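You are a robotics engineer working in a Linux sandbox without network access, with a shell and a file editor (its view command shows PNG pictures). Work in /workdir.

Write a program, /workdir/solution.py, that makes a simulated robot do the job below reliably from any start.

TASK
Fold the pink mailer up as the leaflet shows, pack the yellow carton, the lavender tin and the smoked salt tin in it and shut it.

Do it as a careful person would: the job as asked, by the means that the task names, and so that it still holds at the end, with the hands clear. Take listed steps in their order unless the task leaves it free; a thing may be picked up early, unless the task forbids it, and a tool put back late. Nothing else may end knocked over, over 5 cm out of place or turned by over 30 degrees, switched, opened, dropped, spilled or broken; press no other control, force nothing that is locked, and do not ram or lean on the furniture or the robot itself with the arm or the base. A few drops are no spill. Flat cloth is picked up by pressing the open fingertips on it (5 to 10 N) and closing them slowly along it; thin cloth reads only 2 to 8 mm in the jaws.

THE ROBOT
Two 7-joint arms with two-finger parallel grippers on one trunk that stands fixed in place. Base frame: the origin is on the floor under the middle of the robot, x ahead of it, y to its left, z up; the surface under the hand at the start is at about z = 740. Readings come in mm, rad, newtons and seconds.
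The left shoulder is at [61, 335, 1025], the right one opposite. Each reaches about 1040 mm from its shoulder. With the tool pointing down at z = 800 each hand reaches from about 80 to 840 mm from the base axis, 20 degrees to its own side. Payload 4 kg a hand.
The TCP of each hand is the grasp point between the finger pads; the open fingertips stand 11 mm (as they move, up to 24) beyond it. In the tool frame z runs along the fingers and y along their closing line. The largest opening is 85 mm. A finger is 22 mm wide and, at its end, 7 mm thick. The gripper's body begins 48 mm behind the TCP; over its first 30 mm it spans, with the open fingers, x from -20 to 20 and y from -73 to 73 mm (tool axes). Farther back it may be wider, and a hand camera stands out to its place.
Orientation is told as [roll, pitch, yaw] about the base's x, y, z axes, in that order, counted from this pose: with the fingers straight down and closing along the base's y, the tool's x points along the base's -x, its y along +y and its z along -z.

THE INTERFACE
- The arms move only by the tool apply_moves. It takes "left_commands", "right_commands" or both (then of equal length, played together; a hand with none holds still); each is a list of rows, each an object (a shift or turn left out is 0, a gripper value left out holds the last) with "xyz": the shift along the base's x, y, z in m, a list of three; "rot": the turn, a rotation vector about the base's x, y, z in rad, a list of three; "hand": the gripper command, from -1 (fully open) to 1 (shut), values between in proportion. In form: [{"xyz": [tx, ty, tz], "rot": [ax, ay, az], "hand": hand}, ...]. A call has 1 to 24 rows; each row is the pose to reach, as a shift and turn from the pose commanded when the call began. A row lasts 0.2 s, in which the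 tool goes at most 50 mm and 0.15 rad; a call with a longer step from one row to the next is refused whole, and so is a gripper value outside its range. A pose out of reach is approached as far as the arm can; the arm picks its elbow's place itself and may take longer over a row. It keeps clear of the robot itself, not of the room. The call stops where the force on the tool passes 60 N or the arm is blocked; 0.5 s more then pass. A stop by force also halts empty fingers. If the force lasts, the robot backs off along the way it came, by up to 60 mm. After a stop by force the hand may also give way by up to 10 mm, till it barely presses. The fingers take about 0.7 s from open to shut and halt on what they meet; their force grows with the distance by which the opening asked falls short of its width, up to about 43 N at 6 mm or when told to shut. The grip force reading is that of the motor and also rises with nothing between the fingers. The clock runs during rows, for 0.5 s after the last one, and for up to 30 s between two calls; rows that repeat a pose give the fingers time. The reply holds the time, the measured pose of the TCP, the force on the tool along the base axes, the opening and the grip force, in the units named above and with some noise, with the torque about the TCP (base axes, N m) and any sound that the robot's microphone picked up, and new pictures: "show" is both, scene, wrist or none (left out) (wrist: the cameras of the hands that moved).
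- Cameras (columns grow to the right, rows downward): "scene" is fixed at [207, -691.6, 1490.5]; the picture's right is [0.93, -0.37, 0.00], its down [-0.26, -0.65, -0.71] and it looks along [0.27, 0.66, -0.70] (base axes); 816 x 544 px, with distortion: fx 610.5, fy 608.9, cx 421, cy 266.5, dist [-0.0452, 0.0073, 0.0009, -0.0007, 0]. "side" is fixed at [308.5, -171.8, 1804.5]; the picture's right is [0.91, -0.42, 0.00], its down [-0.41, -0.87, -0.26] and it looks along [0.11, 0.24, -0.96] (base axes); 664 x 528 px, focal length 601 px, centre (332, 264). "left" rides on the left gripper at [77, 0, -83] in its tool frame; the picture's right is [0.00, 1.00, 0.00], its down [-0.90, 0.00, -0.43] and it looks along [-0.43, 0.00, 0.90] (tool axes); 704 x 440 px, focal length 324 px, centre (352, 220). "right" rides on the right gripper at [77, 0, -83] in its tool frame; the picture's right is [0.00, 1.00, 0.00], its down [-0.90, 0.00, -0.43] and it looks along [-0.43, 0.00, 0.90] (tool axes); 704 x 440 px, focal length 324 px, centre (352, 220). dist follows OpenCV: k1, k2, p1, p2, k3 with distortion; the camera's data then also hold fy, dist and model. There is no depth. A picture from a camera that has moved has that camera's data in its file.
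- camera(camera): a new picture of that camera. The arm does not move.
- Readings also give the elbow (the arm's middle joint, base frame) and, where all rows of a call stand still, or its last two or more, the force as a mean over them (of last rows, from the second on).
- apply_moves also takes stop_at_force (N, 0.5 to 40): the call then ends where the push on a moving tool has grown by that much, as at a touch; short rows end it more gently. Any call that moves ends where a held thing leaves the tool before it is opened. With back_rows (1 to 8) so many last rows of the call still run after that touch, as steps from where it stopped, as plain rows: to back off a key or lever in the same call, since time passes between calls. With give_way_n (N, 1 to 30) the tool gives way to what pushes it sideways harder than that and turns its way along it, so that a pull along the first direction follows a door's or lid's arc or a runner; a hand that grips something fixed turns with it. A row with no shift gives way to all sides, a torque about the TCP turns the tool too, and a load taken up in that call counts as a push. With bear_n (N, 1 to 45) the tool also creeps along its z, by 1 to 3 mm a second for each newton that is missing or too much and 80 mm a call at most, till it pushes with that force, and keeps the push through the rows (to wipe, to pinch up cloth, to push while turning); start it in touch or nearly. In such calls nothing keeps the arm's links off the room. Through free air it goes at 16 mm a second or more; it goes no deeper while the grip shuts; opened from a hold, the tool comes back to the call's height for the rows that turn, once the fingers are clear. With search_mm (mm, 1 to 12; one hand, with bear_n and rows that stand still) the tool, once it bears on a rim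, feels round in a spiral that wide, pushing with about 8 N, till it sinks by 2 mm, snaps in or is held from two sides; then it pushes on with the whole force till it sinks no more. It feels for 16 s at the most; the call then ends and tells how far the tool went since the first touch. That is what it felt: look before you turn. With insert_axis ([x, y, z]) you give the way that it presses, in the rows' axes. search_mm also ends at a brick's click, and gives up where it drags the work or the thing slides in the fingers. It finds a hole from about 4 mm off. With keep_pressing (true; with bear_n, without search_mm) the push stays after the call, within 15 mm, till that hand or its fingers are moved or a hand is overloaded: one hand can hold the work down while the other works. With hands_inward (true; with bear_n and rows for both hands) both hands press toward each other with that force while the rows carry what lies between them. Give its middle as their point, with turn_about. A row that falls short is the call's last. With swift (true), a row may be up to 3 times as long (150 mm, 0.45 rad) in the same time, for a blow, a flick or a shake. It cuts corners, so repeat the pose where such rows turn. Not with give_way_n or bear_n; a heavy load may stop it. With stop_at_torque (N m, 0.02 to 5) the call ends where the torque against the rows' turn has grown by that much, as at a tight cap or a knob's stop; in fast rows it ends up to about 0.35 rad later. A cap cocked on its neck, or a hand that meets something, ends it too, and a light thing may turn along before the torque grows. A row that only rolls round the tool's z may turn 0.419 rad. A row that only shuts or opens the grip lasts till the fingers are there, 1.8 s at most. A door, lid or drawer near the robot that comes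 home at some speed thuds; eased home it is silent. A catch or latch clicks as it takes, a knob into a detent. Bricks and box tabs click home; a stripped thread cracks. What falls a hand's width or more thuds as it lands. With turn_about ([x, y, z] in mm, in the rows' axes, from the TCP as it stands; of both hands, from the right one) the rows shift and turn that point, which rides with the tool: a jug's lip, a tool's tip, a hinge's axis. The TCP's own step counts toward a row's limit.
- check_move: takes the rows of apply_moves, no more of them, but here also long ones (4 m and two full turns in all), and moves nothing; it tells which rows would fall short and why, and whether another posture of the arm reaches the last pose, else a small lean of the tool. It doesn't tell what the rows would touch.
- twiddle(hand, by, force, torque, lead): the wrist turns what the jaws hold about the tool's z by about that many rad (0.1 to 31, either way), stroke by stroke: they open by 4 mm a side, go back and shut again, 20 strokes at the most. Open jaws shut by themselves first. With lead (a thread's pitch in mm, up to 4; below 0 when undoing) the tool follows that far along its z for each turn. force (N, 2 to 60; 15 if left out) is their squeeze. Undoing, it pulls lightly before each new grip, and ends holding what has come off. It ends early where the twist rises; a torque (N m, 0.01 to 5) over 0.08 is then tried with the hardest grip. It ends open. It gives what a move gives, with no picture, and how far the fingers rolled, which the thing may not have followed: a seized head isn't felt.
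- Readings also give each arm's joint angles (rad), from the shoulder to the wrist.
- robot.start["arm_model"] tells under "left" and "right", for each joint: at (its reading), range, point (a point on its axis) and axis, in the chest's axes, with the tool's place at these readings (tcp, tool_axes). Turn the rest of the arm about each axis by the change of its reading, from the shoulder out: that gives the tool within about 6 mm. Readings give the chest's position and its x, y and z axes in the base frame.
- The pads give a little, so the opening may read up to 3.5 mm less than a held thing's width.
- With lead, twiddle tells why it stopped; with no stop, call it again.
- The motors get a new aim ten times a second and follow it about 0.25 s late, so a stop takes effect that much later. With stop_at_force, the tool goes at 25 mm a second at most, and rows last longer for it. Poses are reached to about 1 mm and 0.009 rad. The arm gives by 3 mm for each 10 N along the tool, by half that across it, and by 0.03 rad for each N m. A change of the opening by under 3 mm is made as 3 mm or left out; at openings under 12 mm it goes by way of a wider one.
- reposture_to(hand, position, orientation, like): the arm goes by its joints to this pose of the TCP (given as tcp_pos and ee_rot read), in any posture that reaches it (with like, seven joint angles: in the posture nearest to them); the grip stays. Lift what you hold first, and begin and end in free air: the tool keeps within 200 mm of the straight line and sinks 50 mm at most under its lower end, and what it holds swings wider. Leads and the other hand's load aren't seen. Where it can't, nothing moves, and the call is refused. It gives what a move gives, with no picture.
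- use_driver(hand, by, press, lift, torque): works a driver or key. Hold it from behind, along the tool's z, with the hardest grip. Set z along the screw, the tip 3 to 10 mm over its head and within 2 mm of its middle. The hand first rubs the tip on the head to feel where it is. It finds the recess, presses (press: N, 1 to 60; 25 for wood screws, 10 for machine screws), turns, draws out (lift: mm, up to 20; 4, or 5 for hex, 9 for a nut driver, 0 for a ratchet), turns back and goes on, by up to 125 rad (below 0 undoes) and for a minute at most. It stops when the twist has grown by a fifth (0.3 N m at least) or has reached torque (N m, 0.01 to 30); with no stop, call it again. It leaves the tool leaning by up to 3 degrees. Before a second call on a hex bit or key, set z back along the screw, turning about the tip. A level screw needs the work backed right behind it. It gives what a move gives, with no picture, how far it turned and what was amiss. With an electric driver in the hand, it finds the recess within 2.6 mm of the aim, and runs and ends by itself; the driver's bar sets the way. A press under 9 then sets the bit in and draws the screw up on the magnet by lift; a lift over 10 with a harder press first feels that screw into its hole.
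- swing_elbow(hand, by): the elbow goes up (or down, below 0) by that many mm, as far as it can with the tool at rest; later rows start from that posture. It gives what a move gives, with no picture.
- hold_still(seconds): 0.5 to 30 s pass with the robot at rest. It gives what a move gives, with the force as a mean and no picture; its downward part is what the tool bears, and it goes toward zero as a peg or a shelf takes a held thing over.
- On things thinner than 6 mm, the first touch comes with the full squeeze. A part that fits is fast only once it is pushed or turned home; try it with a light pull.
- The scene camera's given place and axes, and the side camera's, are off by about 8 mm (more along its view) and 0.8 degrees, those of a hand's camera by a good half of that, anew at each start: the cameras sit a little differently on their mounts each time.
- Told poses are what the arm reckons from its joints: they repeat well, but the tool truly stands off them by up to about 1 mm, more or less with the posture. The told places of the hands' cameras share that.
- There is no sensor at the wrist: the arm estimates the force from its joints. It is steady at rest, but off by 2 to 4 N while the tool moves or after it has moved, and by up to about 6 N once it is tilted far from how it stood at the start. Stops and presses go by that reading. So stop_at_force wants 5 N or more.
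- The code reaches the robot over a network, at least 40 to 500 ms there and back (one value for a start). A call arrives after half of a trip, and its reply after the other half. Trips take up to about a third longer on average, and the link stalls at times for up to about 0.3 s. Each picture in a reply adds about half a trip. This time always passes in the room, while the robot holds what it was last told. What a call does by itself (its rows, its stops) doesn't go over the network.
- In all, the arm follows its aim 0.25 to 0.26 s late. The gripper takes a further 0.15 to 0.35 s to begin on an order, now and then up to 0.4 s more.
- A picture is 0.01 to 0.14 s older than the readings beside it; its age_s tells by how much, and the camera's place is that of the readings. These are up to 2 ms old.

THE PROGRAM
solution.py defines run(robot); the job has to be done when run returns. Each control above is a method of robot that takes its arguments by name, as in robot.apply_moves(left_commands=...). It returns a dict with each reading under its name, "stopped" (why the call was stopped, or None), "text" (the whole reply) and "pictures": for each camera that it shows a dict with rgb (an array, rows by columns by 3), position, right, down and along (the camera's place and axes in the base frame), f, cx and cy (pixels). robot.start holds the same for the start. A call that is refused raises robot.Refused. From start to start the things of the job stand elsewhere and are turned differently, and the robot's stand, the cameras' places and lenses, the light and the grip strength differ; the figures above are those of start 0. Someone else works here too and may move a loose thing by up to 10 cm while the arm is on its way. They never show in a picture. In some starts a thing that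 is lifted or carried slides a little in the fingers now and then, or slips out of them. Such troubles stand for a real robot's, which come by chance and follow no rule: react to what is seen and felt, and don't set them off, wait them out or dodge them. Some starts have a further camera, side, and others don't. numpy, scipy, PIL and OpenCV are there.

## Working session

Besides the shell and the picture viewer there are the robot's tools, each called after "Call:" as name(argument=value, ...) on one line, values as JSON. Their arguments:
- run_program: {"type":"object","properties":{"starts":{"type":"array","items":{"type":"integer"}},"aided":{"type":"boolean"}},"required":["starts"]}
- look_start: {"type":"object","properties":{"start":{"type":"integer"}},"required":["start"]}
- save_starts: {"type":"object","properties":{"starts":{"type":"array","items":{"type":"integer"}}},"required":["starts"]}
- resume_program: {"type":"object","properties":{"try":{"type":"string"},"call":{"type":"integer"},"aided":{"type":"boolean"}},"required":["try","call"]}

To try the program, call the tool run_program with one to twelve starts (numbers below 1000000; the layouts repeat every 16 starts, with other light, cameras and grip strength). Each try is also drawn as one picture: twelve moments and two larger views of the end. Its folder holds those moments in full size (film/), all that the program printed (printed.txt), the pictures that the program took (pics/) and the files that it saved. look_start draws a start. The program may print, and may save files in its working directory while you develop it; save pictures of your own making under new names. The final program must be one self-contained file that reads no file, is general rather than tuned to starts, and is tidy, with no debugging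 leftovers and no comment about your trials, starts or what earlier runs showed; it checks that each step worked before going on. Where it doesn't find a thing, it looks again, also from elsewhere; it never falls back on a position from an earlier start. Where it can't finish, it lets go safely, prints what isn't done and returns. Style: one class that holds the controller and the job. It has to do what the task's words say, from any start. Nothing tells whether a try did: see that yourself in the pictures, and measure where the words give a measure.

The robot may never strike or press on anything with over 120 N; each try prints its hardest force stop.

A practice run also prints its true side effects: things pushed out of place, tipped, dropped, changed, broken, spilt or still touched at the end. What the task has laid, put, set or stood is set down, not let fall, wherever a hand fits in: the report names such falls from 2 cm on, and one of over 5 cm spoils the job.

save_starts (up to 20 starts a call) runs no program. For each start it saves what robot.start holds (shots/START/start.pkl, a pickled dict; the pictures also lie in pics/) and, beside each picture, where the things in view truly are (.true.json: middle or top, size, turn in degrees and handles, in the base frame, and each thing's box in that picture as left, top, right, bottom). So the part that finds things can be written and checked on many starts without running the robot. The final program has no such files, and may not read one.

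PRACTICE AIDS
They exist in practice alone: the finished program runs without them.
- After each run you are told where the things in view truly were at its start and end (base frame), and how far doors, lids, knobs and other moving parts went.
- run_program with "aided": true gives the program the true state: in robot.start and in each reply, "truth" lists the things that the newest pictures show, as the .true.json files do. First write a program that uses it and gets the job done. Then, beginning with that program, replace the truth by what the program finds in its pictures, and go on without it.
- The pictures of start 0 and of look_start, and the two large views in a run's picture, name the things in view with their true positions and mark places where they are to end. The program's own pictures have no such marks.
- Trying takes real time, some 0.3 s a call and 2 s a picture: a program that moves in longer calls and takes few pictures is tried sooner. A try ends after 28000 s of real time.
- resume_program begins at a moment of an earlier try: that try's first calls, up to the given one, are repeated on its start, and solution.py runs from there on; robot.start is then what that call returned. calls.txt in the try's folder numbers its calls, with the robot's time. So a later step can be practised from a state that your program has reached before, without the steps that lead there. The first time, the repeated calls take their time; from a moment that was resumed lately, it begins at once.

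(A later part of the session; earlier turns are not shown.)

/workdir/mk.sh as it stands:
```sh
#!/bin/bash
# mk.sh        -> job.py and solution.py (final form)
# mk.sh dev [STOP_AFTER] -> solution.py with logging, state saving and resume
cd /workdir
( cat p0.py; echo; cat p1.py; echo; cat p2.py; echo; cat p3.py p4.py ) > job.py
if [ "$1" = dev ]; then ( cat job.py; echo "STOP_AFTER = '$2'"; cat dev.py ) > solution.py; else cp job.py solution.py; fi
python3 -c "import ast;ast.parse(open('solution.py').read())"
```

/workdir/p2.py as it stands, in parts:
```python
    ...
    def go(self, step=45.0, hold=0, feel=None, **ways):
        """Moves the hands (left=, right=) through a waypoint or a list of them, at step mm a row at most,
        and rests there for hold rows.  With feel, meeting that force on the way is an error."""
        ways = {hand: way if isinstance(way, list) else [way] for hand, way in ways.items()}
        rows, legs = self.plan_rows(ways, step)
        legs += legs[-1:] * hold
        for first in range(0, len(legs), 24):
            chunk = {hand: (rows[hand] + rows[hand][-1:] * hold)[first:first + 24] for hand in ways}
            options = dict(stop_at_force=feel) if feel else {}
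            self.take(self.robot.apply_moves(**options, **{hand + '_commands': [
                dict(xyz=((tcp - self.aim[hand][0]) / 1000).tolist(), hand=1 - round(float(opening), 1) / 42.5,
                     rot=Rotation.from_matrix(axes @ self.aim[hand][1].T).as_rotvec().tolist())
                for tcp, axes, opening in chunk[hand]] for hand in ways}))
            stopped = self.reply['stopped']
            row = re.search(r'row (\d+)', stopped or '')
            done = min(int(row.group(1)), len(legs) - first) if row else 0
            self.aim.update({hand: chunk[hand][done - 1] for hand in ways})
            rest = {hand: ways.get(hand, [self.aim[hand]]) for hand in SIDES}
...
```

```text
truly, parts that move: pink mailer left back ear turns from 90 (shut) to 0 (open) degrees: 0 at the start, -78.8 to 158.4 on the way, 89.5 at the end; pink mailer left outer wall turns from 90 (shut) to 0 (open) degrees: -0 at the start, -0 to 90.4 on the way, 89.6 at the end; pink mailer left wall top turns from 90 (shut) to 0 (open) degrees: 0 at the start, -0.6 to 99 on the way, 92.8 at the end; pink mailer back wall turns from 90 (shut) to 0 (open) degrees: -0 at the start, -0 to 163.7 on the way, 91.2 at the end; pink mailer left inner wall turns from 90 (shut) to 0 (open) degrees: 0 at the start, 0 to 109.6 on the way, 86.5 at the end; pink mailer left lid wing turns from 90 (shut) to 0 (open) degrees: 0 at the start, 0 to 164.2 on the way, 89 at the end; pink mailer left front ear turns from 90 (shut) to 0 (open) degrees: -0 at the start, -60.5 to 156 on the way, 89.5 at the end; pink mailer lid turns from 90 (shut) to 0 (open) degrees: -0 at the start, -2.1 to 91.3 on the way, 91.3 at the end
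raising the front wall: stopped in row 3 (left hand): the force on the tool passed its limit at 60 N (the readings are from after the stop); the commanded pose is now the measured one
The mailer is folded, packed and shut.

start 103: the program ran to its end; ended at 559 s after 269 calls; force stops 0; side effects: none; picture: runs/055_start103/film.png
truly, at the start (base frame, mm): pink mailer middle [497.0, 163.0, 741.0], turned -91.0 degrees; yellow carton middle [622.0, -260.0, 755.0], turned -68.0 degrees; pink mailer inside top [501.0, 163.0, 743.0], turned -91.0 degrees; lavender tin middle [771.0, -200.0, 756.0], turned -68.0 degrees; smoked salt tin middle [697.0, -230.0, 756.0], turned -68.0 degrees; pink mailer left outer wall middle [500.0, 282.0, 741.0], turned to -0.0 degrees (shut 90.0, open 0.0); pink mailer back wall middle [582.0, 161.0, 741.0], turned to -0.0 degrees (shut 90.0, open 0.0); pink mailer front wall middle [413.0, 165.0, 741.0], turned to 0.0 degrees (shut 90.0, open 0.0); pink mailer left back ear middle [583.0, 270.0, 741.0], turned to 0.0 degrees (shut 90.0, open 0.0); pink mailer left front ear middle [416.0, 274.0, 741.0], turned to -0.0 degrees (shut 90.0, open 0.0); pink mailer left wall top middle [501.0, 316.0, 741.0], turned to 0.0 degrees (shut 90.0, open 0.0); pink mailer left inner wall middle [501.0, 349.0, 741.0], turned to 0.0 degrees (shut 90.0, open 0.0); orange prep tray middle [695.0, -231.0, 745.0], turned -68.0 degrees; pink mailer right outer wall middle [495.0, 44.0, 741.0], turned to -0.0 degrees (shut 90.0, open 0.0); pink mailer lid middle [665.0, 160.0, 741.0], turned to -0.0 degrees (shut 90.0, open 0.0); pink mailer right back ear middle [578.0, 53.0, 741.0], turned to 0.0 degrees (shut 90.0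, open 0.0)
truly, at the end (base frame, mm): pink mailer middle [454.0, 230.0, 741.0], turned -91.0 degrees; yellow carton middle [429.0, 231.0, 754.0], turned 89.0 degrees; pink mailer inside top [458.0, 230.0, 743.0], turned -91.0 degrees; lavender tin middle [477.0, 275.0, 755.0], turned -64.0 degrees; smoked salt tin middle [477.0, 212.0, 755.0], turned -70.0 degrees; pink mailer right wall top middle [453.0, 145.0, 803.0], turned to 90.4 degrees (shut 90.0, open 0.0); pink mailer left wall top middle [455.0, 315.0, 802.0], turned to 92.8 degrees (shut 90.0, open 0.0); pink mailer right outer wall middle [453.0, 142.0, 772.0], turned to 89.5 degrees (shut 90.0, open 0.0); pink mailer right lid wing middle [454.0, 153.0, 778.0], turned to 89.0 degrees (shut 90.0, open 0.0); pink mailer left outer wall middle [455.0, 319.0, 772.0], turned to 89.6 degrees (shut 90.0, open 0.0); pink mailer left lid wing middle [456.0, 307.0, 778.0], turned to 89.0 degrees (shut 90.0, open 0.0); pink mailer right front ear middle [423.0, 145.0, 771.0], turned to 89.5 degrees (shut 90.0, open 0.0); pink mailer right inner wall middle [453.0, 149.0, 772.0], turned to 88.9 degrees (shut 90.0, open 0.0); pink mailer left front ear middle [425.0, 315.0, 771.0], turned to 89.5 degrees (shut 90.0, open 0.0); pink mailer left inner wall middle [455.0, 311.0, 772.0], turned to 86.5 degrees (shut 90.0, open 0.0); pink mailer right back ear middle [483.0, 145.0, 770.0], turned to 89.5 degrees (shut 90.0, open 0.0)
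truly, parts that move: pink mailer left outer wall turns from 90 (shut) to 0 (open) degrees: -0 at the start, -0 to 90.4 on the way, 89.6 at the end; pink mailer back wall turns from 90 (shut) to 0 (open) degrees: -0 at the start, -0 to 163.6 on the way, 91.2 at the end; pink mailer front wall turns from 90 (shut) to 0 (open) degrees: 0 at the start, 0 to 159.7 on the way, 89.2 at the end; pink mailer left back ear turns from 90 (shut) to 0 (open) degrees: 0 at the start, -78.8 to 157.7 on the way, 89.8 at the end; pink mailer left front ear turns from 90 (shut) to 0 (open) degrees: -0 at the start, -68.2 to 158.3 on the way, 89.5 at the end; pink mailer left wall top turns from 90 (shut) to 0 (open) degrees: 0 at the start, -0.7 to 98.9 on the way, 92.8 at the end; pink mailer left inner wall turns from 90 (shut) to 0 (open) degrees: 0 at the start, 0 to 109.1 on the way, 86.5 at the end; pink mailer right outer wall turns from 90 (shut) to 0 (open) degrees: -0 at the start, -0 to 90.5 on the way, 89.5 at the end
The mailer is folded, packed and shut.

start 104: the program ran to its end; ended at 589 s after 278 calls; force stops 1, the hardest at 60 N; side effects: none; picture: runs/055_start104/film.png
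truly, at the start (base frame, mm): pink mailer middle [339.0, 149.0, 741.0], turned -75.0 degrees; yellow carton middle [306.0, -183.0, 755.0], turned -163.0 degrees; pink mailer inside top [343.0, 150.0, 743.0], turned -75.0 degrees; lavender tin middle [354.0, -336.0, 756.0], turned -163.0 degrees; smoked salt tin middle [330.0, -260.0, 756.0], turned -163.0 degrees; pink mailer right lid wing middle [527.0, 97.0, 741.0], turned to 0.0 degrees (shut 90.0, open 0.0); pink mailer lid middle [500.0, 193.0, 741.0], turned to -0.0 degrees (shut 90.0, open 0.0); pink mailer tuck flap middle [577.0, 214.0, 741.0], turned to -0.0 degrees (shut 90.0, open 0.0); pink mailer right back ear middle [448.0, 66.0, 741.0], turned to 0.0 degrees (shut 90.0, open 0.0); pink mailer back wall middle [421.0, 172.0, 741.0], turned to -0.0 degrees (shut 90.0, open 0.0); mailer leaflet middle [755.0, 43.0, 873.0], turned -87.0 degrees; pink mailer left lid wing middle [475.0, 289.0, 741.0], turned to 0.0 degrees (shut 90.0, open 0.0); pink mailer right outer wall middle [370.0, 35.0, 741.0], turned to -0.0 degrees (shut 90.0, open 0.0); pink mailer right wall top middle [379.0, 2.0, 741.0], turned to 0.0 degrees (shut 90.0, open 0.0); pink mailer left back ear middle [391.0, 276.0, 741.0], turned to 0.0 degrees (shut 90.0, open 0.0); pink mailer right inner wall middle [388.0, -30.0, 741.0], turned to 0.0 degrees (shut 90.0, open 0.0)
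truly, at the end (base frame, mm): pink mailer middle [424.0, 230.0, 741.0], turned -91.0 degrees; yellow carton middle [398.0, 230.0, 754.0], turned -91.0 degrees; pink mailer inside top [428.0, 230.0, 743.0], turned -91.0 degrees; lavender tin middle [444.0, 275.0, 755.0], turned -83.0 degrees; smoked salt tin middle [445.0, 210.0, 755.0], turned -94.0 degrees; pink mailer right wall top middle [423.0, 145.0, 803.0], turned to 90.0 degrees (shut 90.0, open 0.0); pink mailer left wall top middle [425.0, 315.0, 802.0], turned to 92.7 degrees (shut 90.0, open 0.0); pink mailer right outer wall middle [423.0, 141.0, 772.0], turned to 89.5 degrees (shut 90.0, open 0.0); pink mailer left outer wall middle [425.0, 318.0, 772.0], turned to 89.6 degrees (shut 90.0, open 0.0); pink mailer right lid wing middle [424.0, 153.0, 778.0], turned to 89.0 degrees (shut 90.0, open 0.0); pink mailer left lid wing middle [425.0, 307.0, 778.0], turned to 89.0 degrees (shut 90.0, open 0.0); pink mailer left front ear middle [394.0, 315.0, 771.0], turned to 89.5 degrees (shut 90.0, open 0.0); pink mailer right front ear middle [392.0, 145.0, 771.0], turned to 89.5 degrees (shut 90.0, open 0.0); pink mailer right inner wall middle [423.0, 149.0, 773.0], turned to 89.3 degrees (shut 90.0, open 0.0); pink mailer left inner wall middle [425.0, 311.0, 772.0], turned to 86.6 degrees (shut 90.0, open 0.0); pink mailer right back ear middle [452.0, 145.0, 770.0], turned to 89.5 degrees (shut 90.0, open 0.0)
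truly, parts that move: pink mailer right lid wing turns from 90 (shut) to 0 (open) degrees: 0 at the start, -0.4 to 163.8 on the way, 89 at the end; pink mailer lid turns from 90 (shut) to 0 (open) degrees: -0 at the start, -2.5 to 91.3 on the way, 91.3 at the end; pink mailer tuck flap turns from 90 (shut) to 0 (open) degrees: -0 at the start, -0 to 123.9 on the way, 88.3 at the end; pink mailer right back ear turns from 90 (shut) to 0 (open) degrees: 0 at the start, -78.8 to 166.7 on the way, 89.5 at the end; pink mailer back wall turns from 90 (shut) to 0 (open) degrees: -0 at the start, -0.1 to 163.7 on the way, 91.2 at the end; pink mailer left lid wing turns from 90 (shut) to 0 (open) degrees: 0 at the start, 0 to 164.2 on the way, 89 at the end; pink mailer right outer wall turns from 90 (shut) to 0 (open) degrees: -0 at the start, -0.1 to 90.5 on the way, 89.5 at the end; pink mailer right wall top turns from 90 (shut) to 0 (open) degrees: 0 at the start, -0.7 to 98.4 on the way, 90 at the end
raising the front wall: stopped in row 2 (left hand): the force on the tool passed its limit at 60 N (the readings are from after the stop); the commanded pose is now the measured one
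The mailer is folded, packed and shut.

start 105: the program ran to its end; ended at 151 s after 62 calls; force stops 2, the hardest at 60 N; side effects: none; picture: runs/055_start105/film.png
truly, at the start (base frame, mm): pink mailer middle [312.0, 215.0, 741.0], turned -99.0 degrees; yellow carton middle [390.0, -310.0, 755.0], turned 2.0 degrees; pink mailer inside top [316.0, 214.0, 743.0], turned -99.0 degrees; lavender tin middle [384.0, -150.0, 756.0], turned 2.0 degrees; smoked salt tin middle [387.0, -230.0, 756.0], turned 2.0 degrees; orange prep tray middle [387.0, -232.0, 745.0], turned 2.0 degrees; pink mailer left lid wing middle [493.0, 288.0, 741.0], turned to 0.0 degrees (shut 90.0, open 0.0); pink mailer lid middle [477.0, 190.0, 741.0], turned to -0.0 degrees (shut 90.0, open 0.0); pink mailer left back ear middle [411.0, 310.0, 741.0], turned to 0.0 degrees (shut 90.0, open 0.0); pink mailer tuck flap middle [556.0, 177.0, 741.0], turned to -0.0 degrees (shut 90.0, open 0.0); pink mailer back wall middle [396.0, 202.0, 741.0], turned to -0.0 degrees (shut 90.0, open 0.0); napkin middle [576.0, -434.0, 757.0], its own corners [[554.0, -435.0, 740.0], [508.0, -507.0, 741.0], [603.0, -436.0, 741.0], [611.0, -310.0, 743.0]], 23% lying open; pink mailer right lid wing middle [463.0, 91.0, 741.0], turned to 0.0 degrees (shut 90.0, open 0.0); pink mailer left outer wall middle [330.0, 333.0, 741.0], turned to -0.0 degrees (shut 90.0, open 0.0); pink mailer right back ear middle [378.0, 95.0, 741.0], turned to 0.0 degrees (shut 90.0, open 0.0); pink mailer left wall top middle [335.0, 366.0, 741.0], turned to 0.0 degrees (shut 90.0, open 0.0)
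truly, at the end (base frame, mm): pink mailer middle [329.0, 217.0, 742.0], turned -93.0 degrees; yellow carton middle [390.0, -310.0, 755.0], turned 2.0 degrees; pink mailer inside top [333.0, 217.0, 743.0], turned -93.0 degrees; lavender tin middle [384.0, -150.0, 756.0], turned 2.0 degrees; smoked salt tin middle [387.0, -230.0, 756.0], turned 2.0 degrees; pink mailer right wall top middle [323.0, 64.0, 742.0], turned to -0.1 degrees (shut 90.0, open 0.0); pink mailer right inner wall middle [321.0, 31.0, 742.0], turned to -0.0 degrees (shut 90.0, open 0.0); pink mailer left wall top middle [336.0, 370.0, 742.0], turned to -0.1 degrees (shut 90.0, open 0.0); pink mailer left inner wall middle [338.0, 403.0, 742.0], turned to -0.1 degrees (shut 90.0, open 0.0); pink mailer right outer wall middle [324.0, 98.0, 742.0], turned to 0.1 degrees (shut 90.0, open 0.0); pink mailer left outer wall middle [335.0, 336.0, 742.0], turned to 0.3 degrees (shut 90.0, open 0.0); pink mailer left front ear middle [251.0, 329.0, 742.0], turned to 1.0 degrees (shut 90.0, open 0.0); pink mailer right front ear middle [242.0, 112.0, 742.0], turned to 0.5 degrees (shut 90.0, open 0.0); pink mailer right back ear middle [408.0, 105.0, 742.0], turned to 0.6 degrees (shut 90.0, open 0.0); pink mailer left back ear middle [417.0, 322.0, 742.0], turned to 1.0 degrees (shut 90.0, open 0.0); pink mailer front wall middle [245.0, 221.0, 742.0], turned to 1.1 degrees (shut 90.0, open 0.0)
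truly, parts that move: pink mailer left lid wing turns from 90 (shut) to 0 (open) degrees: 0 at the start, 0 to 0 on the way, -0 at the end; pink mailer lid turns from 90 (shut) to 0 (open) degrees: -0 at the start, -0.2 to -0 on the way, -0 at the end; pink mailer left back ear turns from 90 (shut) to 0 (open) degrees: 0 at the start, 0 to 1 on the way, 1 at the end; pink mailer tuck flap turns from 90 (shut) to 0 (open) degrees: -0 at the start, -0 to -0 on the way, -0 at the end; pink mailer back wall turns from 90 (shut) to 0 (open) degrees: -0 at the start, -0 to 0.2 on the way, 0 at the end; pink mailer right lid wing turns from 90 (shut) to 0 (open) degrees: 0 at the start, 0 to 0.1 on the way, 0.1 at the end; pink mailer left outer wall turns from 90 (shut) to 0 (open) degrees: -0 at the start, -0 to 0.8 on the way, 0.3 at the end; pink mailer right back ear turns from 90 (shut) to 0 (open) degrees: 0 at the start, 0 to 0.6 on the way, 0.6 at the end
raising the front wall: stopped in row 2 (left hand): the force on the tool passed its limit at 60 N (the readings are from after the stop); the commanded pose is now the measured one
raising the front wall: stopped in row 4 (left hand): the force on the tool passed its limit at 60 N (the readings are from after the stop); the commanded pose is now the measured one
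Not done: folding the mailer, packing it, shutting it (raising the front wall did not work).

start 106: the program ran to its end; ended at 561 s after 269 calls; force stops 0; side effects: none; picture: runs/055_start106/film.png
truly, at the start (base frame, mm): pink mailer middle [455.0, 150.0, 741.0], turned -110.0 degrees; yellow carton middle [416.0, -212.0, 755.0], turned -107.0 degrees; pink mailer inside top [459.0, 149.0, 743.0], turned -110.0 degrees; lavender tin middle [569.0, -259.0, 756.0], turned -107.0 degrees; smoked salt tin middle [493.0, -235.0, 756.0], turned -107.0 degrees; pink mailer right outer wall middle [413.0, 39.0, 741.0], turned to -0.0 degrees (shut 90.0, open 0.0); pink mailer back wall middle [534.0, 121.0, 741.0], turned to -0.0 degrees (shut 90.0, open 0.0); pink mailer right back ear middle [495.0, 19.0, 741.0], turned to 0.0 degrees (shut 90.0, open 0.0); pink mailer right wall top middle [402.0, 7.0, 741.0], turned to 0.0 degrees (shut 90.0, open 0.0); pink mailer front wall middle [376.0, 179.0, 741.0], turned to 0.0 degrees (shut 90.0, open 0.0); pink mailer right front ear middle [339.0, 77.0, 741.0], turned to -0.0 degrees (shut 90.0, open 0.0); pink mailer right inner wall middle [390.0, -24.0, 741.0], turned to 0.0 degrees (shut 90.0, open 0.0); pink mailer lid middle [612.0, 92.0, 741.0], turned to -0.0 degrees (shut 90.0, open 0.0); pink mailer right lid wing middle [578.0, -1.0, 741.0], turned to 0.0 degrees (shut 90.0, open 0.0); orange prep tray middle [491.0, -235.0, 745.0], turned -107.0 degrees; pink mailer left outer wall middle [496.0, 262.0, 741.0], turned to -0.0 degrees (shut 90.0, open 0.0)
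truly, at the end (base frame, mm): pink mailer middle [428.0, 230.0, 741.0], turned -91.0 degrees; yellow carton middle [405.0, 230.0, 754.0], turned -91.0 degrees; pink mailer inside top [432.0, 230.0, 743.0], turned -91.0 degrees; lavender tin middle [452.0, 276.0, 755.0], turned -111.0 degrees; smoked salt tin middle [451.0, 210.0, 755.0], turned -108.0 degrees; pink mailer right wall top middle [427.0, 144.0, 803.0], turned to 90.2 degrees (shut 90.0, open 0.0); pink mailer left wall top middle [428.0, 315.0, 802.0], turned to 92.7 degrees (shut 90.0, open 0.0); pink mailer right outer wall middle [427.0, 141.0, 772.0], turned to 89.5 degrees (shut 90.0, open 0.0); pink mailer right lid wing middle [428.0, 152.0, 778.0], turned to 89.0 degrees (shut 90.0, open 0.0); pink mailer left outer wall middle [429.0, 318.0, 772.0], turned to 89.6 degrees (shut 90.0, open 0.0); pink mailer left lid wing middle [429.0, 307.0, 778.0], turned to 89.3 degrees (shut 90.0, open 0.0); pink mailer right inner wall middle [427.0, 148.0, 773.0], turned to 89.2 degrees (shut 90.0, open 0.0); pink mailer left front ear middle [398.0, 315.0, 771.0], turned to 89.5 degrees (shut 90.0, open 0.0); pink mailer left inner wall middle [428.0, 311.0, 772.0], turned to 86.6 degrees (shut 90.0, open 0.0); pink mailer right back ear middle [456.0, 144.0, 770.0], turned to 89.5 degrees (shut 90.0, open 0.0); pink mailer left back ear middle [458.0, 314.0, 770.0], turned to 89.5 degrees (shut 90.0, open 0.0)
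truly, parts that move: pink mailer right outer wall turns from 90 (shut) to 0 (open) degrees: -0 at the start, -0.1 to 90.5 on the way, 89.5 at the end; pink mailer back wall turns from 90 (shut) to 0 (open) degrees: -0 at the start, -0.1 to 163.7 on the way, 91.2 at the end; pink mailer right back ear turns from 90 (shut) to 0 (open) degrees: 0 at the start, -78.8 to 163.6 on the way, 89.5 at the end; pink mailer right wall top turns from 90 (shut) to 0 (open) degrees: 0 at the start, -0.7 to 99 on the way, 90.2 at the end; pink mailer front wall turns from 90 (shut) to 0 (open) degrees: 0 at the start, 0 to 160.5 on the way, 89.2 at the end; pink mailer right front ear turns from 90 (shut) to 0 (open) degrees: -0 at the start, -70.9 to 159.3 on the way, 89.5 at the end; pink mailer right inner wall turns from 90 (shut) to 0 (open) degrees: 0 at the start, 0 to 109.2 on the way, 89.2 at the end; pink mailer lid turns from 90 (shut) to 0 (open) degrees: -0 at the start, -2.4 to 91.3 on the way, 91.3 at the end
The mailer is folded, packed and shut.

start 107: the program ran to its end; ended at 553 s after 282 calls; force stops 1, the hardest at 60 N; side effects: none; picture: runs/055_start107/film.png
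truly, at the start (base frame, mm): pink mailer middle [399.0, 277.0, 741.0], turned -89.0 degrees; yellow carton middle [667.0, -112.0, 755.0], turned 92.0 degrees; pink mailer inside top [403.0, 277.0, 743.0], turned -89.0 degrees; lavender tin middle [507.0, -118.0, 756.0], turned 92.0 degrees; smoked salt tin middle [587.0, -115.0, 756.0], turned 92.0 degrees; orange prep tray middle [589.0, -115.0, 745.0], turned 92.0 degrees; pink mailer back wall middle [484.0, 277.0, 741.0], turned to -0.0 degrees (shut 90.0, open 0.0); pink mailer left back ear middle [481.0, 386.0, 741.0], turned to 0.0 degrees (shut 90.0, open 0.0); pink mailer left outer wall middle [398.0, 396.0, 741.0], turned to -0.0 degrees (shut 90.0, open 0.0); pink mailer left wall top middle [398.0, 429.0, 741.0], turned to 0.0 degrees (shut 90.0, open 0.0); pink mailer front wall middle [315.0, 276.0, 741.0], turned to 0.0 degrees (shut 90.0, open 0.0); pink mailer left front ear middle [315.0, 385.0, 741.0], turned to -0.0 degrees (shut 90.0, open 0.0); pink mailer left inner wall middle [397.0, 463.0, 741.0], turned to 0.0 degrees (shut 90.0, open 0.0); pink mailer left lid wing middle [566.0, 377.0, 741.0], turned to 0.0 degrees (shut 90.0, open 0.0); pink mailer lid middle [566.0, 278.0, 741.0], turned to -0.0 degrees (shut 90.0, open 0.0); pink mailer right back ear middle [483.0, 169.0, 741.0], turned to 0.0 degrees (shut 90.0, open 0.0)
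truly, at the end (base frame, mm): pink mailer middle [425.0, 230.0, 741.0], turned -90.0 degrees; yellow carton middle [400.0, 230.0, 754.0], turned 89.0 degrees; pink mailer inside top [429.0, 230.0, 743.0], turned -90.0 degrees; lavender tin middle [446.0, 276.0, 755.0], turned 92.0 degrees; smoked salt tin middle [445.0, 211.0, 755.0], turned 92.0 degrees; pink mailer right wall top middle [424.0, 145.0, 803.0], turned to 90.1 degrees (shut 90.0, open 0.0); pink mailer left wall top middle [426.0, 315.0, 802.0], turned to 93.5 degrees (shut 90.0, open 0.0); pink mailer right outer wall middle [424.0, 141.0, 772.0], turned to 89.5 degrees (shut 90.0, open 0.0); pink mailer left outer wall middle [426.0, 318.0, 772.0], turned to 89.6 degrees (shut 90.0, open 0.0); pink mailer right lid wing middle [425.0, 153.0, 778.0], turned to 89.0 degrees (shut 90.0, open 0.0); pink mailer left lid wing middle [427.0, 307.0, 778.0], turned to 89.0 degrees (shut 90.0, open 0.0); pink mailer left front ear middle [395.0, 315.0, 771.0], turned to 89.5 degrees (shut 90.0, open 0.0); pink mailer right front ear middle [394.0, 145.0, 771.0], turned to 89.5 degrees (shut 90.0, open 0.0); pink mailer right inner wall middle [424.0, 149.0, 773.0], turned to 89.2 degrees (shut 90.0, open 0.0); pink mailer left inner wall middle [426.0, 311.0, 772.0], turned to 85.8 degrees (shut 90.0, open 0.0); pink mailer right back ear middle [454.0, 145.0, 770.0], turned to 89.5 degrees (shut 90.0, open 0.0)
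truly, parts that move: pink mailer back wall turns from 90 (shut) to 0 (open) degrees: -0 at the start, -0.1 to 163.9 on the way, 91.2 at the end; pink mailer left back ear turns from 90 (shut) to 0 (open) degrees: 0 at the start, -78.8 to 157.5 on the way, 89.5 at the end; pink mailer left outer wall turns from 90 (shut) to 0 (open) degrees: -0 at the start, -0 to 90.4 on the way, 89.6 at the end; pink mailer left wall top turns from 90 (shut) to 0 (open) degrees: 0 at the start, -0.7 to 99.3 on the way, 93.5 at the end; pink mailer front wall turns from 90 (shut) to 0 (open) degrees: 0 at the start, 0 to 159.7 on the way, 89.2 at the end; pink mailer left front ear turns from 90 (shut) to 0 (open) degrees: -0 at the start, -68.4 to 160.7 on the way, 89.5 at the end; pink mailer left inner wall turns from 90 (shut) to 0 (open) degrees: 0 at the start, -0.1 to 109 on the way, 85.8 at the end; pink mailer left lid wing turns from 90 (shut) to 0 (open) degrees: 0 at the start, 0 to 165 on the way, 89 at the end
raising the front wall: stopped in row 3 (left hand): the force on the tool passed its limit at 60 N (the readings are from after the stop); the commanded pose is now the measured one
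The mailer is folded, packed and shut.

start 108: the program ran to its end; ended at 512 s after 268 calls; force stops 0; side effects: none; picture: runs/055_start108/film.png
truly, at the start (base frame, mm): pink mailer middle [383.0, 133.0, 741.0], turned -62.0 degrees; yellow carton middle [497.0, -393.0, 755.0], turned 28.0 degrees; pink mailer inside top [386.0, 135.0, 743.0], turned -62.0 degrees; lavender tin middle [421.0, -253.0, 756.0], turned 28.0 degrees; smoked salt tin middle [459.0, -323.0, 756.0], turned 28.0 degrees; pink mailer right back ear middle [508.0, 77.0, 741.0], turned to 0.0 degrees (shut 90.0, open 0.0); pink mailer right lid wing middle [578.0, 125.0, 741.0], turned to 0.0 degrees (shut 90.0, open 0.0); pink mailer back wall middle [457.0, 173.0, 741.0], turned to -0.0 degrees (shut 90.0, open 0.0); pink mailer right outer wall middle [439.0, 28.0, 741.0], turned to -0.0 degrees (shut 90.0, open 0.0); pink mailer lid middle [530.0, 212.0, 741.0], turned to -0.0 degrees (shut 90.0, open 0.0); pink mailer right wall top middle [455.0, -2.0, 741.0], turned to 0.0 degrees (shut 90.0, open 0.0); pink mailer right inner wall middle [471.0, -31.0, 741.0], turned to 0.0 degrees (shut 90.0, open 0.0); pink mailer tuck flap middle [600.0, 250.0, 741.0], turned to -0.0 degrees (shut 90.0, open 0.0); pink mailer right front ear middle [361.0, -2.0, 741.0], turned to -0.0 degrees (shut 90.0, open 0.0); pink mailer left lid wing middle [483.0, 300.0, 741.0], turned to 0.0 degrees (shut 90.0, open 0.0); mailer leaflet middle [800.0, -14.0, 873.0], turned -102.0 degrees
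truly, at the end (base frame, mm): pink mailer middle [423.0, 231.0, 741.0], turned -90.0 degrees; yellow carton middle [397.0, 231.0, 754.0], turned 89.0 degrees; pink mailer inside top [427.0, 231.0, 743.0], turned -90.0 degrees; lavender tin middle [447.0, 276.0, 755.0], turned 44.0 degrees; smoked salt tin middle [445.0, 212.0, 755.0], turned 28.0 degrees; pink mailer right wall top middle [423.0, 146.0, 803.0], turned to 89.9 degrees (shut 90.0, open 0.0); pink mailer left wall top middle [423.0, 316.0, 802.0], turned to 92.8 degrees (shut 90.0, open 0.0); pink mailer right outer wall middle [423.0, 143.0, 772.0], turned to 89.5 degrees (shut 90.0, open 0.0); pink mailer left outer wall middle [423.0, 320.0, 772.0], turned to 89.6 degrees (shut 90.0, open 0.0); pink mailer right lid wing middle [424.0, 154.0, 778.0], turned to 89.3 degrees (shut 90.0, open 0.0); pink mailer right front ear middle [392.0, 146.0, 771.0], turned to 89.5 degrees (shut 90.0, open 0.0); pink mailer left lid wing middle [423.0, 306.0, 778.0], turned to 95.5 degrees (shut 90.0, open 0.0); pink mailer right inner wall middle [423.0, 150.0, 773.0], turned to 89.5 degrees (shut 90.0, open 0.0); pink mailer left front ear middle [392.0, 316.0, 771.0], turned to 89.5 degrees (shut 90.0, open 0.0); pink mailer left inner wall middle [423.0, 313.0, 772.0], turned to 86.5 degrees (shut 90.0, open 0.0); pink mailer right back ear middle [452.0, 146.0, 770.0], turned to 89.5 degrees (shut 90.0, open 0.0)
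truly, parts that move: pink mailer right back ear turns from 90 (shut) to 0 (open) degrees: 0 at the start, -78.8 to 169.3 on the way, 89.5 at the end; pink mailer right lid wing turns from 90 (shut) to 0 (open) degrees: 0 at the start, -0.3 to 167.5 on the way, 89.3 at the end; pink mailer back wall turns from 90 (shut) to 0 (open) degrees: -0 at the start, -0.1 to 163.7 on the way, 91.2 at the end; pink mailer right outer wall turns from 90 (shut) to 0 (open) degrees: -0 at the start, -0 to 90.5 on the way, 89.5 at the end; pink mailer lid turns from 90 (shut) to 0 (open) degrees: -0 at the start, -2.6 to 91.3 on the way, 91.3 at the end; pink mailer right wall top turns from 90 (shut) to 0 (open) degrees: 0 at the start, -0.6 to 99 on the way, 89.9 at the end; pink mailer right inner wall turns from 90 (shut) to 0 (open) degrees: 0 at the start, 0 to 108.8 on the way, 89.5 at the end; pink mailer tuck flap turns from 90 (shut) to 0 (open) degrees: -0 at the start, -0 to 124 on the way, 88.3 at the end
The mailer is folded, packed and shut.

start 109: the program ran to its end; ended at 593 s after 268 calls; force stops 0; side effects: none; picture: runs/055_start109/film.png
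truly, at the start (base frame, mm): pink mailer middle [426.0, 306.0, 741.0], turned -57.0 degrees; yellow carton middle [515.0, -32.0, 755.0], turned -97.0 degrees; pink mailer inside top [429.0, 308.0, 743.0], turned -57.0 degrees; lavender tin middle [674.0, -53.0, 756.0], turned -97.0 degrees; smoked salt tin middle [595.0, -42.0, 756.0], turned -97.0 degrees; pink mailer back wall middle [497.0, 352.0, 741.0], turned to -0.0 degrees (shut 90.0, open 0.0); pink mailer left back ear middle [436.0, 442.0, 741.0], turned to 0.0 degrees (shut 90.0, open 0.0); pink mailer left lid wing middle [513.0, 480.0, 741.0], turned to 0.0 degrees (shut 90.0, open 0.0); pink mailer lid middle [566.0, 397.0, 741.0], turned to -0.0 degrees (shut 90.0, open 0.0); pink mailer left outer wall middle [361.0, 406.0, 741.0], turned to -0.0 degrees (shut 90.0, open 0.0); pink mailer left wall top middle [343.0, 434.0, 741.0], turned to 0.0 degrees (shut 90.0, open 0.0); pink mailer tuck flap middle [633.0, 440.0, 741.0], turned to -0.0 degrees (shut 90.0, open 0.0); pink mailer right back ear middle [555.0, 260.0, 741.0], turned to 0.0 degrees (shut 90.0, open 0.0); pink mailer right lid wing middle [621.0, 313.0, 741.0], turned to 0.0 degrees (shut 90.0, open 0.0); pink mailer left inner wall middle [325.0, 462.0, 741.0], turned to 0.0 degrees (shut 90.0, open 0.0); pink mailer front wall middle [355.0, 260.0, 741.0], turned to 0.0 degrees (shut 90.0, open 0.0)
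truly, at the end (base frame, mm): pink mailer middle [424.0, 228.0, 741.0], turned -89.0 degrees; yellow carton middle [398.0, 227.0, 754.0], turned -90.0 degrees; pink mailer inside top [428.0, 228.0, 743.0], turned -89.0 degrees; lavender tin middle [444.0, 273.0, 755.0], turned -100.0 degrees; smoked salt tin middle [445.0, 210.0, 755.0], turned -97.0 degrees; pink mailer left wall top middle [423.0, 313.0, 802.0], turned to 93.7 degrees (shut 90.0, open 0.0); pink mailer right wall top middle [425.0, 143.0, 803.0], turned to 88.4 degrees (shut 90.0, open 0.0); pink mailer left outer wall middle [423.0, 317.0, 772.0], turned to 89.6 degrees (shut 90.0, open 0.0); pink mailer right outer wall middle [425.0, 140.0, 772.0], turned to 89.5 degrees (shut 90.0, open 0.0); pink mailer left lid wing middle [424.0, 306.0, 778.0], turned to 89.0 degrees (shut 90.0, open 0.0); pink mailer right lid wing middle [426.0, 151.0, 778.0], turned to 89.0 degrees (shut 90.0, open 0.0); pink mailer right front ear middle [395.0, 143.0, 771.0], turned to 89.5 degrees (shut 90.0, open 0.0); pink mailer left front ear middle [393.0, 313.0, 771.0], turned to 89.5 degrees (shut 90.0, open 0.0); pink mailer left inner wall middle [423.0, 310.0, 772.0], turned to 85.6 degrees (shut 90.0, open 0.0); pink mailer right inner wall middle [425.0, 147.0, 773.0], turned to 90.9 degrees (shut 90.0, open 0.0); pink mailer left back ear middle [453.0, 314.0, 770.0], turned to 89.5 degrees (shut 90.0, open 0.0)
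truly, parts that move: pink mailer back wall turns from 90 (shut) to 0 (open) degrees: -0 at the start, -0.1 to 163.7 on the way, 91.2 at the end; pink mailer left back ear turns from 90 (shut) to 0 (open) degrees: 0 at the start, -78.8 to 154.8 on the way, 89.5 at the end; pink mailer left lid wing turns from 90 (shut) to 0 (open) degrees: 0 at the start, 0 to 164.7 on the way, 89 at the end; pink mailer lid turns from 90 (shut) to 0 (open) degrees: -0 at the start, -1.6 to 91.3 on the way, 91.3 at the end; pink mailer left outer wall turns from 90 (shut) to 0 (open) degrees: -0 at the start, -0.1 to 90.4 on the way, 89.6 at the end; pink mailer left wall top turns from 90 (shut) to 0 (open) degrees: 0 at the start, -0.6 to 99.3 on the way, 93.7 at the end; pink mailer tuck flap turns from 90 (shut) to 0 (open) degrees: -0 at the start, -0 to 123.6 on the way, 88.3 at the end; pink mailer right back ear turns from 90 (shut) to 0 (open) degrees: 0 at the start, -78.8 to 169.2 on the way, 89.5 at the end
The mailer is folded, packed and shut.

start 110: the program ran to its end; ended at 581 s after 268 calls; force stops 0; side effects: none; picture: runs/055_start110/film.png
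truly, at the start (base frame, mm): pink mailer middle [465.0, 305.0, 741.0], turned -155.0 degrees; yellow carton middle [426.0, -188.0, 755.0], turned -18.0 degrees; pink mailer inside top [466.0, 302.0, 743.0], turned -155.0 degrees; lavender tin middle [476.0, -36.0, 756.0], turned -18.0 degrees; smoked salt tin middle [451.0, -112.0, 756.0], turned -18.0 degrees; orange prep tray middle [450.0, -114.0, 745.0], turned -18.0 degrees; pink mailer back wall middle [501.0, 229.0, 741.0], turned to -0.0 degrees (shut 90.0, open 0.0); pink mailer front wall middle [429.0, 381.0, 741.0], turned to 0.0 degrees (shut 90.0, open 0.0); pink mailer right outer wall middle [357.0, 254.0, 741.0], turned to -0.0 degrees (shut 90.0, open 0.0); pink mailer right back ear middle [402.0, 184.0, 741.0], turned to 0.0 degrees (shut 90.0, open 0.0); pink mailer tuck flap middle [570.0, 82.0, 741.0], turned to -0.0 degrees (shut 90.0, open 0.0); pink mailer left outer wall middle [572.0, 356.0, 741.0], turned to -0.0 degrees (shut 90.0, open 0.0); pink mailer left back ear middle [598.0, 277.0, 741.0], turned to 0.0 degrees (shut 90.0, open 0.0); pink mailer right wall top middle [326.0, 240.0, 741.0], turned to -0.0 degrees (shut 90.0, open 0.0); pink mailer right front ear middle [331.0, 334.0, 741.0], turned to -0.0 degrees (shut 90.0, open 0.0); pink mailer lid middle [536.0, 154.0, 741.0], turned to -0.0 degrees (shut 90.0, open 0.0)
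truly, at the end (base frame, mm): pink mailer middle [424.0, 234.0, 741.0], turned -90.0 degrees; yellow carton middle [404.0, 236.0, 754.0], turned 89.0 degrees; pink mailer inside top [428.0, 234.0, 743.0], turned -90.0 degrees; lavender tin middle [447.0, 280.0, 755.0], turned -20.0 degrees; smoked salt tin middle [446.0, 215.0, 755.0], turned -19.0 degrees; pink mailer right wall top middle [424.0, 149.0, 803.0], turned to 90.0 degrees (shut 90.0, open 0.0); pink mailer left wall top middle [425.0, 319.0, 802.0], turned to 92.9 degrees (shut 90.0, open 0.0); pink mailer right outer wall middle [424.0, 145.0, 772.0], turned to 89.5 degrees (shut 90.0, open 0.0); pink mailer right lid wing middle [425.0, 157.0, 778.0], turned to 89.9 degrees (shut 90.0, open 0.0); pink mailer left outer wall middle [425.0, 323.0, 772.0], turned to 89.6 degrees (shut 90.0, open 0.0); pink mailer left lid wing middle [426.0, 311.0, 778.0], turned to 89.0 degrees (shut 90.0, open 0.0); pink mailer right front ear middle [393.0, 149.0, 771.0], turned to 89.5 degrees (shut 90.0, open 0.0); pink mailer right inner wall middle [424.0, 153.0, 773.0], turned to 89.3 degrees (shut 90.0, open 0.0); pink mailer left front ear middle [394.0, 319.0, 771.0], turned to 89.5 degrees (shut 90.0, open 0.0); pink mailer left inner wall middle [425.0, 315.0, 772.0], turned to 86.4 degrees (shut 90.0, open 0.0); pink mailer right back ear middle [454.0, 149.0, 770.0], turned to 89.5 degrees (shut 90.0, open 0.0)
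truly, parts that move: pink mailer back wall turns from 90 (shut) to 0 (open) degrees: -0 at the start, -0.1 to 163.7 on the way, 91.2 at the end; pink mailer front wall turns from 90 (shut) to 0 (open) degrees: 0 at the start, 0 to 159.7 on the way, 89.2 at the end; pink mailer right outer wall turns from 90 (shut) to 0 (open) degrees: -0 at the start, -0 to 90.5 on the way, 89.5 at the end; pink mailer right back ear turns from 90 (shut) to 0 (open) degrees: 0 at the start, -78.8 to 171 on the way, 89.5 at the end; pink mailer tuck flap turns from 90 (shut) to 0 (open) degrees: -0 at the start, -0 to 123.9 on the way, 88.3 at the end; pink mailer left outer wall turns from 90 (shut) to 0 (open) degrees: -0 at the start, -0 to 90.4 on the way, 89.6 at the end; pink mailer left back ear turns from 90 (shut) to 0 (open) degrees: 0 at the start, -78.8 to 160.3 on the way, 89.6 at the end; pink mailer right wall top turns from 90 (shut) to 0 (open) degrees: -0 at the start, -0.6 to 98.8 on the way, 90 at the end
The mailer is folded, packed and shut.

start 111: the program ran to its end; ended at 533 s after 269 calls; force stops 0; side effects: none; picture: runs/055_start111/film.png
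truly, at the start (base frame, mm): pink mailer middle [440.0, 183.0, 741.0], turned -78.0 degrees; yellow carton middle [488.0, -304.0, 755.0], turned 7.0 degrees; pink mailer inside top [444.0, 184.0, 743.0], turned -78.0 degrees; lavender tin middle [468.0, -146.0, 756.0], turned 7.0 degrees; smoked salt tin middle [478.0, -225.0, 756.0], turned 7.0 degrees; orange prep tray middle [478.0, -227.0, 745.0], turned 7.0 degrees; pink mailer back wall middle [523.0, 201.0, 741.0], turned to -0.0 degrees (shut 90.0, open 0.0); pink mailer left back ear middle [499.0, 307.0, 741.0], turned to 0.0 degrees (shut 90.0, open 0.0); pink mailer lid middle [604.0, 218.0, 741.0], turned to -0.0 degrees (shut 90.0, open 0.0); pink mailer left outer wall middle [415.0, 300.0, 741.0], turned to -0.0 degrees (shut 90.0, open 0.0); pink mailer left lid wing middle [583.0, 315.0, 741.0], turned to 0.0 degrees (shut 90.0, open 0.0); pink mailer right back ear middle [544.0, 94.0, 741.0], turned to 0.0 degrees (shut 90.0, open 0.0); pink mailer left wall top middle [408.0, 333.0, 741.0], turned to 0.0 degrees (shut 90.0, open 0.0); pink mailer front wall middle [358.0, 166.0, 741.0], turned to 0.0 degrees (shut 90.0, open 0.0); pink mailer right outer wall middle [465.0, 67.0, 741.0], turned to -0.0 degrees (shut 90.0, open 0.0); pink mailer right lid wing middle [625.0, 121.0, 741.0], turned to 0.0 degrees (shut 90.0, open 0.0)
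truly, at the end (base frame, mm): pink mailer middle [424.0, 228.0, 741.0], turned -90.0 degrees; yellow carton middle [398.0, 228.0, 754.0], turned 89.0 degrees; pink mailer inside top [428.0, 228.0, 743.0], turned -90.0 degrees; lavender tin middle [446.0, 272.0, 755.0], turned 8.0 degrees; smoked salt tin middle [446.0, 208.0, 755.0], turned 6.0 degrees; pink mailer left wall top middle [425.0, 313.0, 802.0], turned to 92.8 degrees (shut 90.0, open 0.0); pink mailer right wall top middle [423.0, 143.0, 802.0], turned to 90.7 degrees (shut 90.0, open 0.0); pink mailer left outer wall middle [425.0, 316.0, 772.0], turned to 89.6 degrees (shut 90.0, open 0.0); pink mailer left lid wing middle [425.0, 305.0, 778.0], turned to 89.0 degrees (shut 90.0, open 0.0); pink mailer right outer wall middle [423.0, 139.0, 772.0], turned to 89.5 degrees (shut 90.0, open 0.0); pink mailer right lid wing middle [424.0, 150.0, 778.0], turned to 89.0 degrees (shut 90.0, open 0.0); pink mailer left front ear middle [394.0, 313.0, 771.0], turned to 89.5 degrees (shut 90.0, open 0.0); pink mailer left inner wall middle [425.0, 309.0, 772.0], turned to 86.5 degrees (shut 90.0, open 0.0); pink mailer right front ear middle [393.0, 143.0, 771.0], turned to 89.5 degrees (shut 90.0, open 0.0); pink mailer right inner wall middle [423.0, 146.0, 772.0], turned to 88.6 degrees (shut 90.0, open 0.0); pink mailer left back ear middle [454.0, 313.0, 770.0], turned to 89.5 degrees (shut 90.0, open 0.0)
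truly, parts that move: pink mailer back wall turns from 90 (shut) to 0 (open) degrees: -0 at the start, -0 to 163.8 on the way, 91.2 at the end; pink mailer left back ear turns from 90 (shut) to 0 (open) degrees: 0 at the start, -78.8 to 157 on the way, 89.5 at the end; pink mailer lid turns from 90 (shut) to 0 (open) degrees: -0 at the start, -1.7 to 91.3 on the way, 91.3 at the end; pink mailer left outer wall turns from 90 (shut) to 0 (open) degrees: -0 at the start, -0.3 to 90.4 on the way, 89.6 at the end; pink mailer left lid wing turns from 90 (shut) to 0 (open) degrees: 0 at the start, 0 to 164.5 on the way, 89 at the end; pink mailer right back ear turns from 90 (shut) to 0 (open) degrees: 0 at the start, -78.8 to 164.5 on the way, 89.5 at the end; pink mailer left wall top turns from 90 (shut) to 0 (open) degrees: 0 at the start, -0.6 to 98.9 on the way, 92.8 at the end; pink mailer front wall turns from 90 (shut) to 0 (open) degrees: 0 at the start, 0 to 160.1 on the way, 89.2 at the end
The mailer is folded, packed and shut.
```

```bash
cd /workdir && for s in 102 104 105 107; do echo $s; sed -n 12,24p runs/055_start$s/calls.txt | tr '\n' ';'; echo; done; sed -n 24,62p runs/055_start105/calls.txt | tr '\n' ';' | sed 's/apply_moves/m/g'
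```

```text
102
12 20.7 s apply_moves;13 22.5 s apply_moves;14 22.6 s camera;15 24.1 s apply_moves;16 26.3 s apply_moves;17 27.4 s apply_moves;18 31.3 s apply_moves;19 34.7 s apply_moves;20 38.0 s apply_moves;21 39.4 s apply_moves;22 39.5 s camera;23 39.6 s camera;24 44.9 s apply_moves;
104
12 26.6 s apply_moves;13 28.6 s apply_moves;14 28.8 s camera;15 30.5 s apply_moves;16 32.6 s apply_moves;17 33.7 s apply_moves;18 38.4 s apply_moves;19 42.0 s apply_moves;20 45.5 s apply_moves;21 47.1 s apply_moves;22 47.4 s camera;23 47.8 s camera;24 53.4 s apply_moves;
105
12 29.9 s apply_moves;13 32.0 s apply_moves;14 32.4 s camera;15 34.4 s apply_moves;16 35.7 s apply_moves;17 39.9 s apply_moves;18 44.6 s apply_moves;19 46.6 s apply_moves;20 48.3 s apply_moves;21 52.5 s apply_moves;22 53.0 s camera;23 53.6 s camera;24 60.0 s apply_moves;
107
12 21.8 s apply_moves;13 23.6 s apply_moves;14 23.7 s camera;15 25.2 s apply_moves;16 27.2 s apply_moves;17 28.3 s apply_moves;18 32.1 s apply_moves;19 35.5 s apply_moves;20 38.5 s apply_moves;21 40.0 s apply_moves;22 40.0 s camera;23 40.2 s camera;24 45.6 s apply_moves;
24 60.0 s m;25 62.1 s m;26 62.5 s camera;27 64.5 s m;28 65.8 s m;29 70.3 s m;30 74.6 s m;31 76.5 s m;32 78.3 s m;33 82.5 s m;34 82.9 s camera;35 83.6 s camera;36 90.0 s m;37 92.1 s m;38 92.5 s camera;39 94.5 s m;40 96.8 s m;41 98.1 s m;42 102.7 s m;43 106.5 s m;44 110.0 s m;45 111.7 s m;46 112.2 s camera;47 112.8 s camera;48 119.0 s m;49 121.1 s m;50 121.5 s camera;51 123.7 s m;52 126.0 s m;53 127.7 s m;54 132.3 s m;55 136.0 s m;56 139.9 s m;57 141.6 s m;58 142.0 s camera;59 142.7 s camera;60 146.1 s m;61 148.8 s m;62 150.4 s m;
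```

View /workdir/runs/055_start105/film.png

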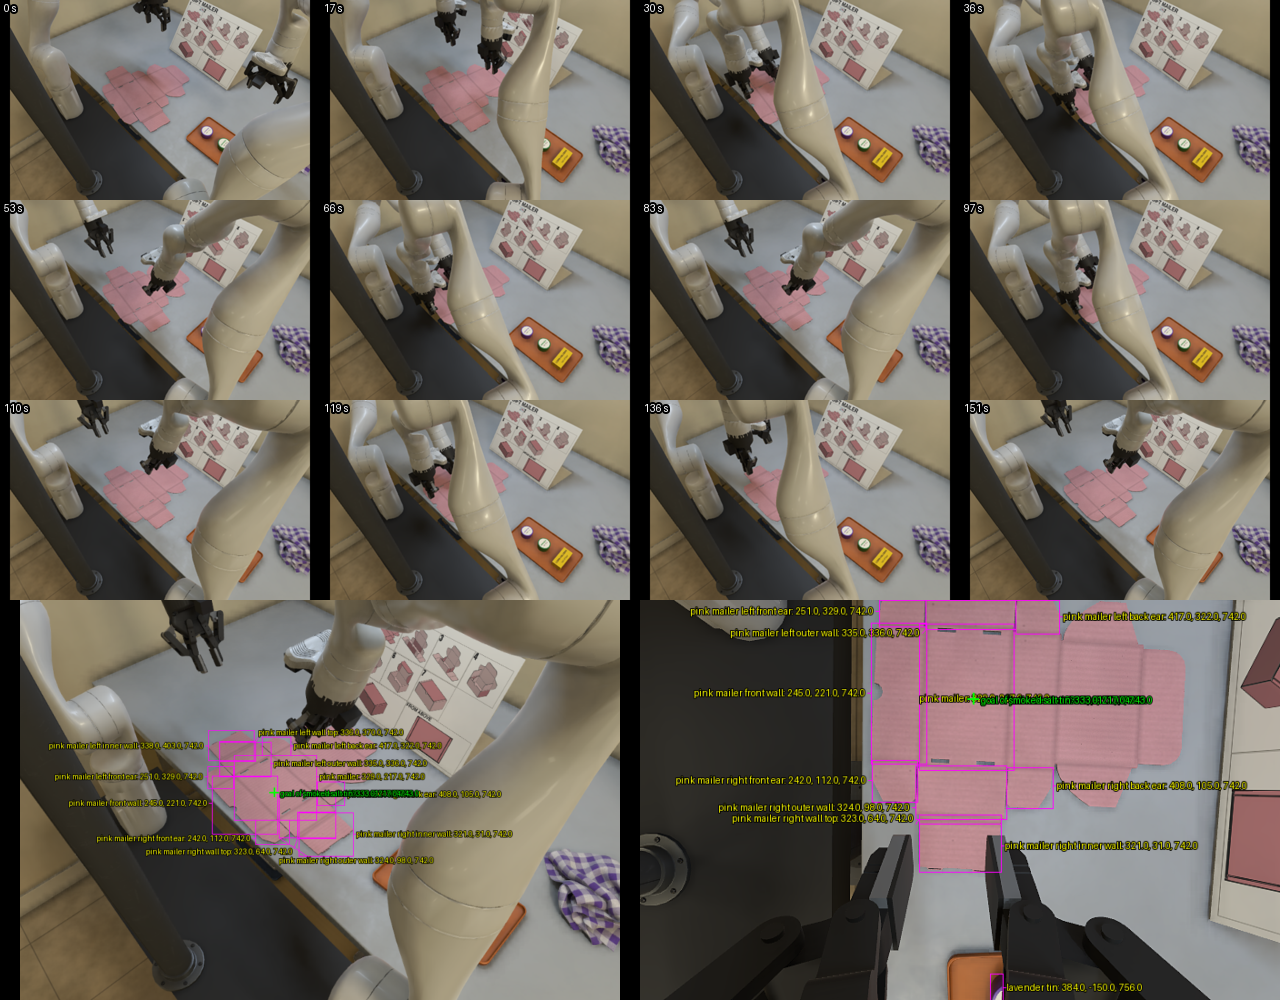

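```bash
cd /workdir && cat runs/055_start105/printed.txt; ./mk.sh dev "raising the front"
```

```text
raising the front wall: stopped in row 2 (left hand): the force on the tool passed its limit at 60 N (the readings are from after the stop); the commanded pose is now the measured one
raising the front wall: stopped in row 4 (left hand): the force on the tool passed its limit at 60 N (the readings are from after the stop); the commanded pose is now the measured one
Not done: folding the mailer, packing it, shutting it (raising the front wall did not work).
```

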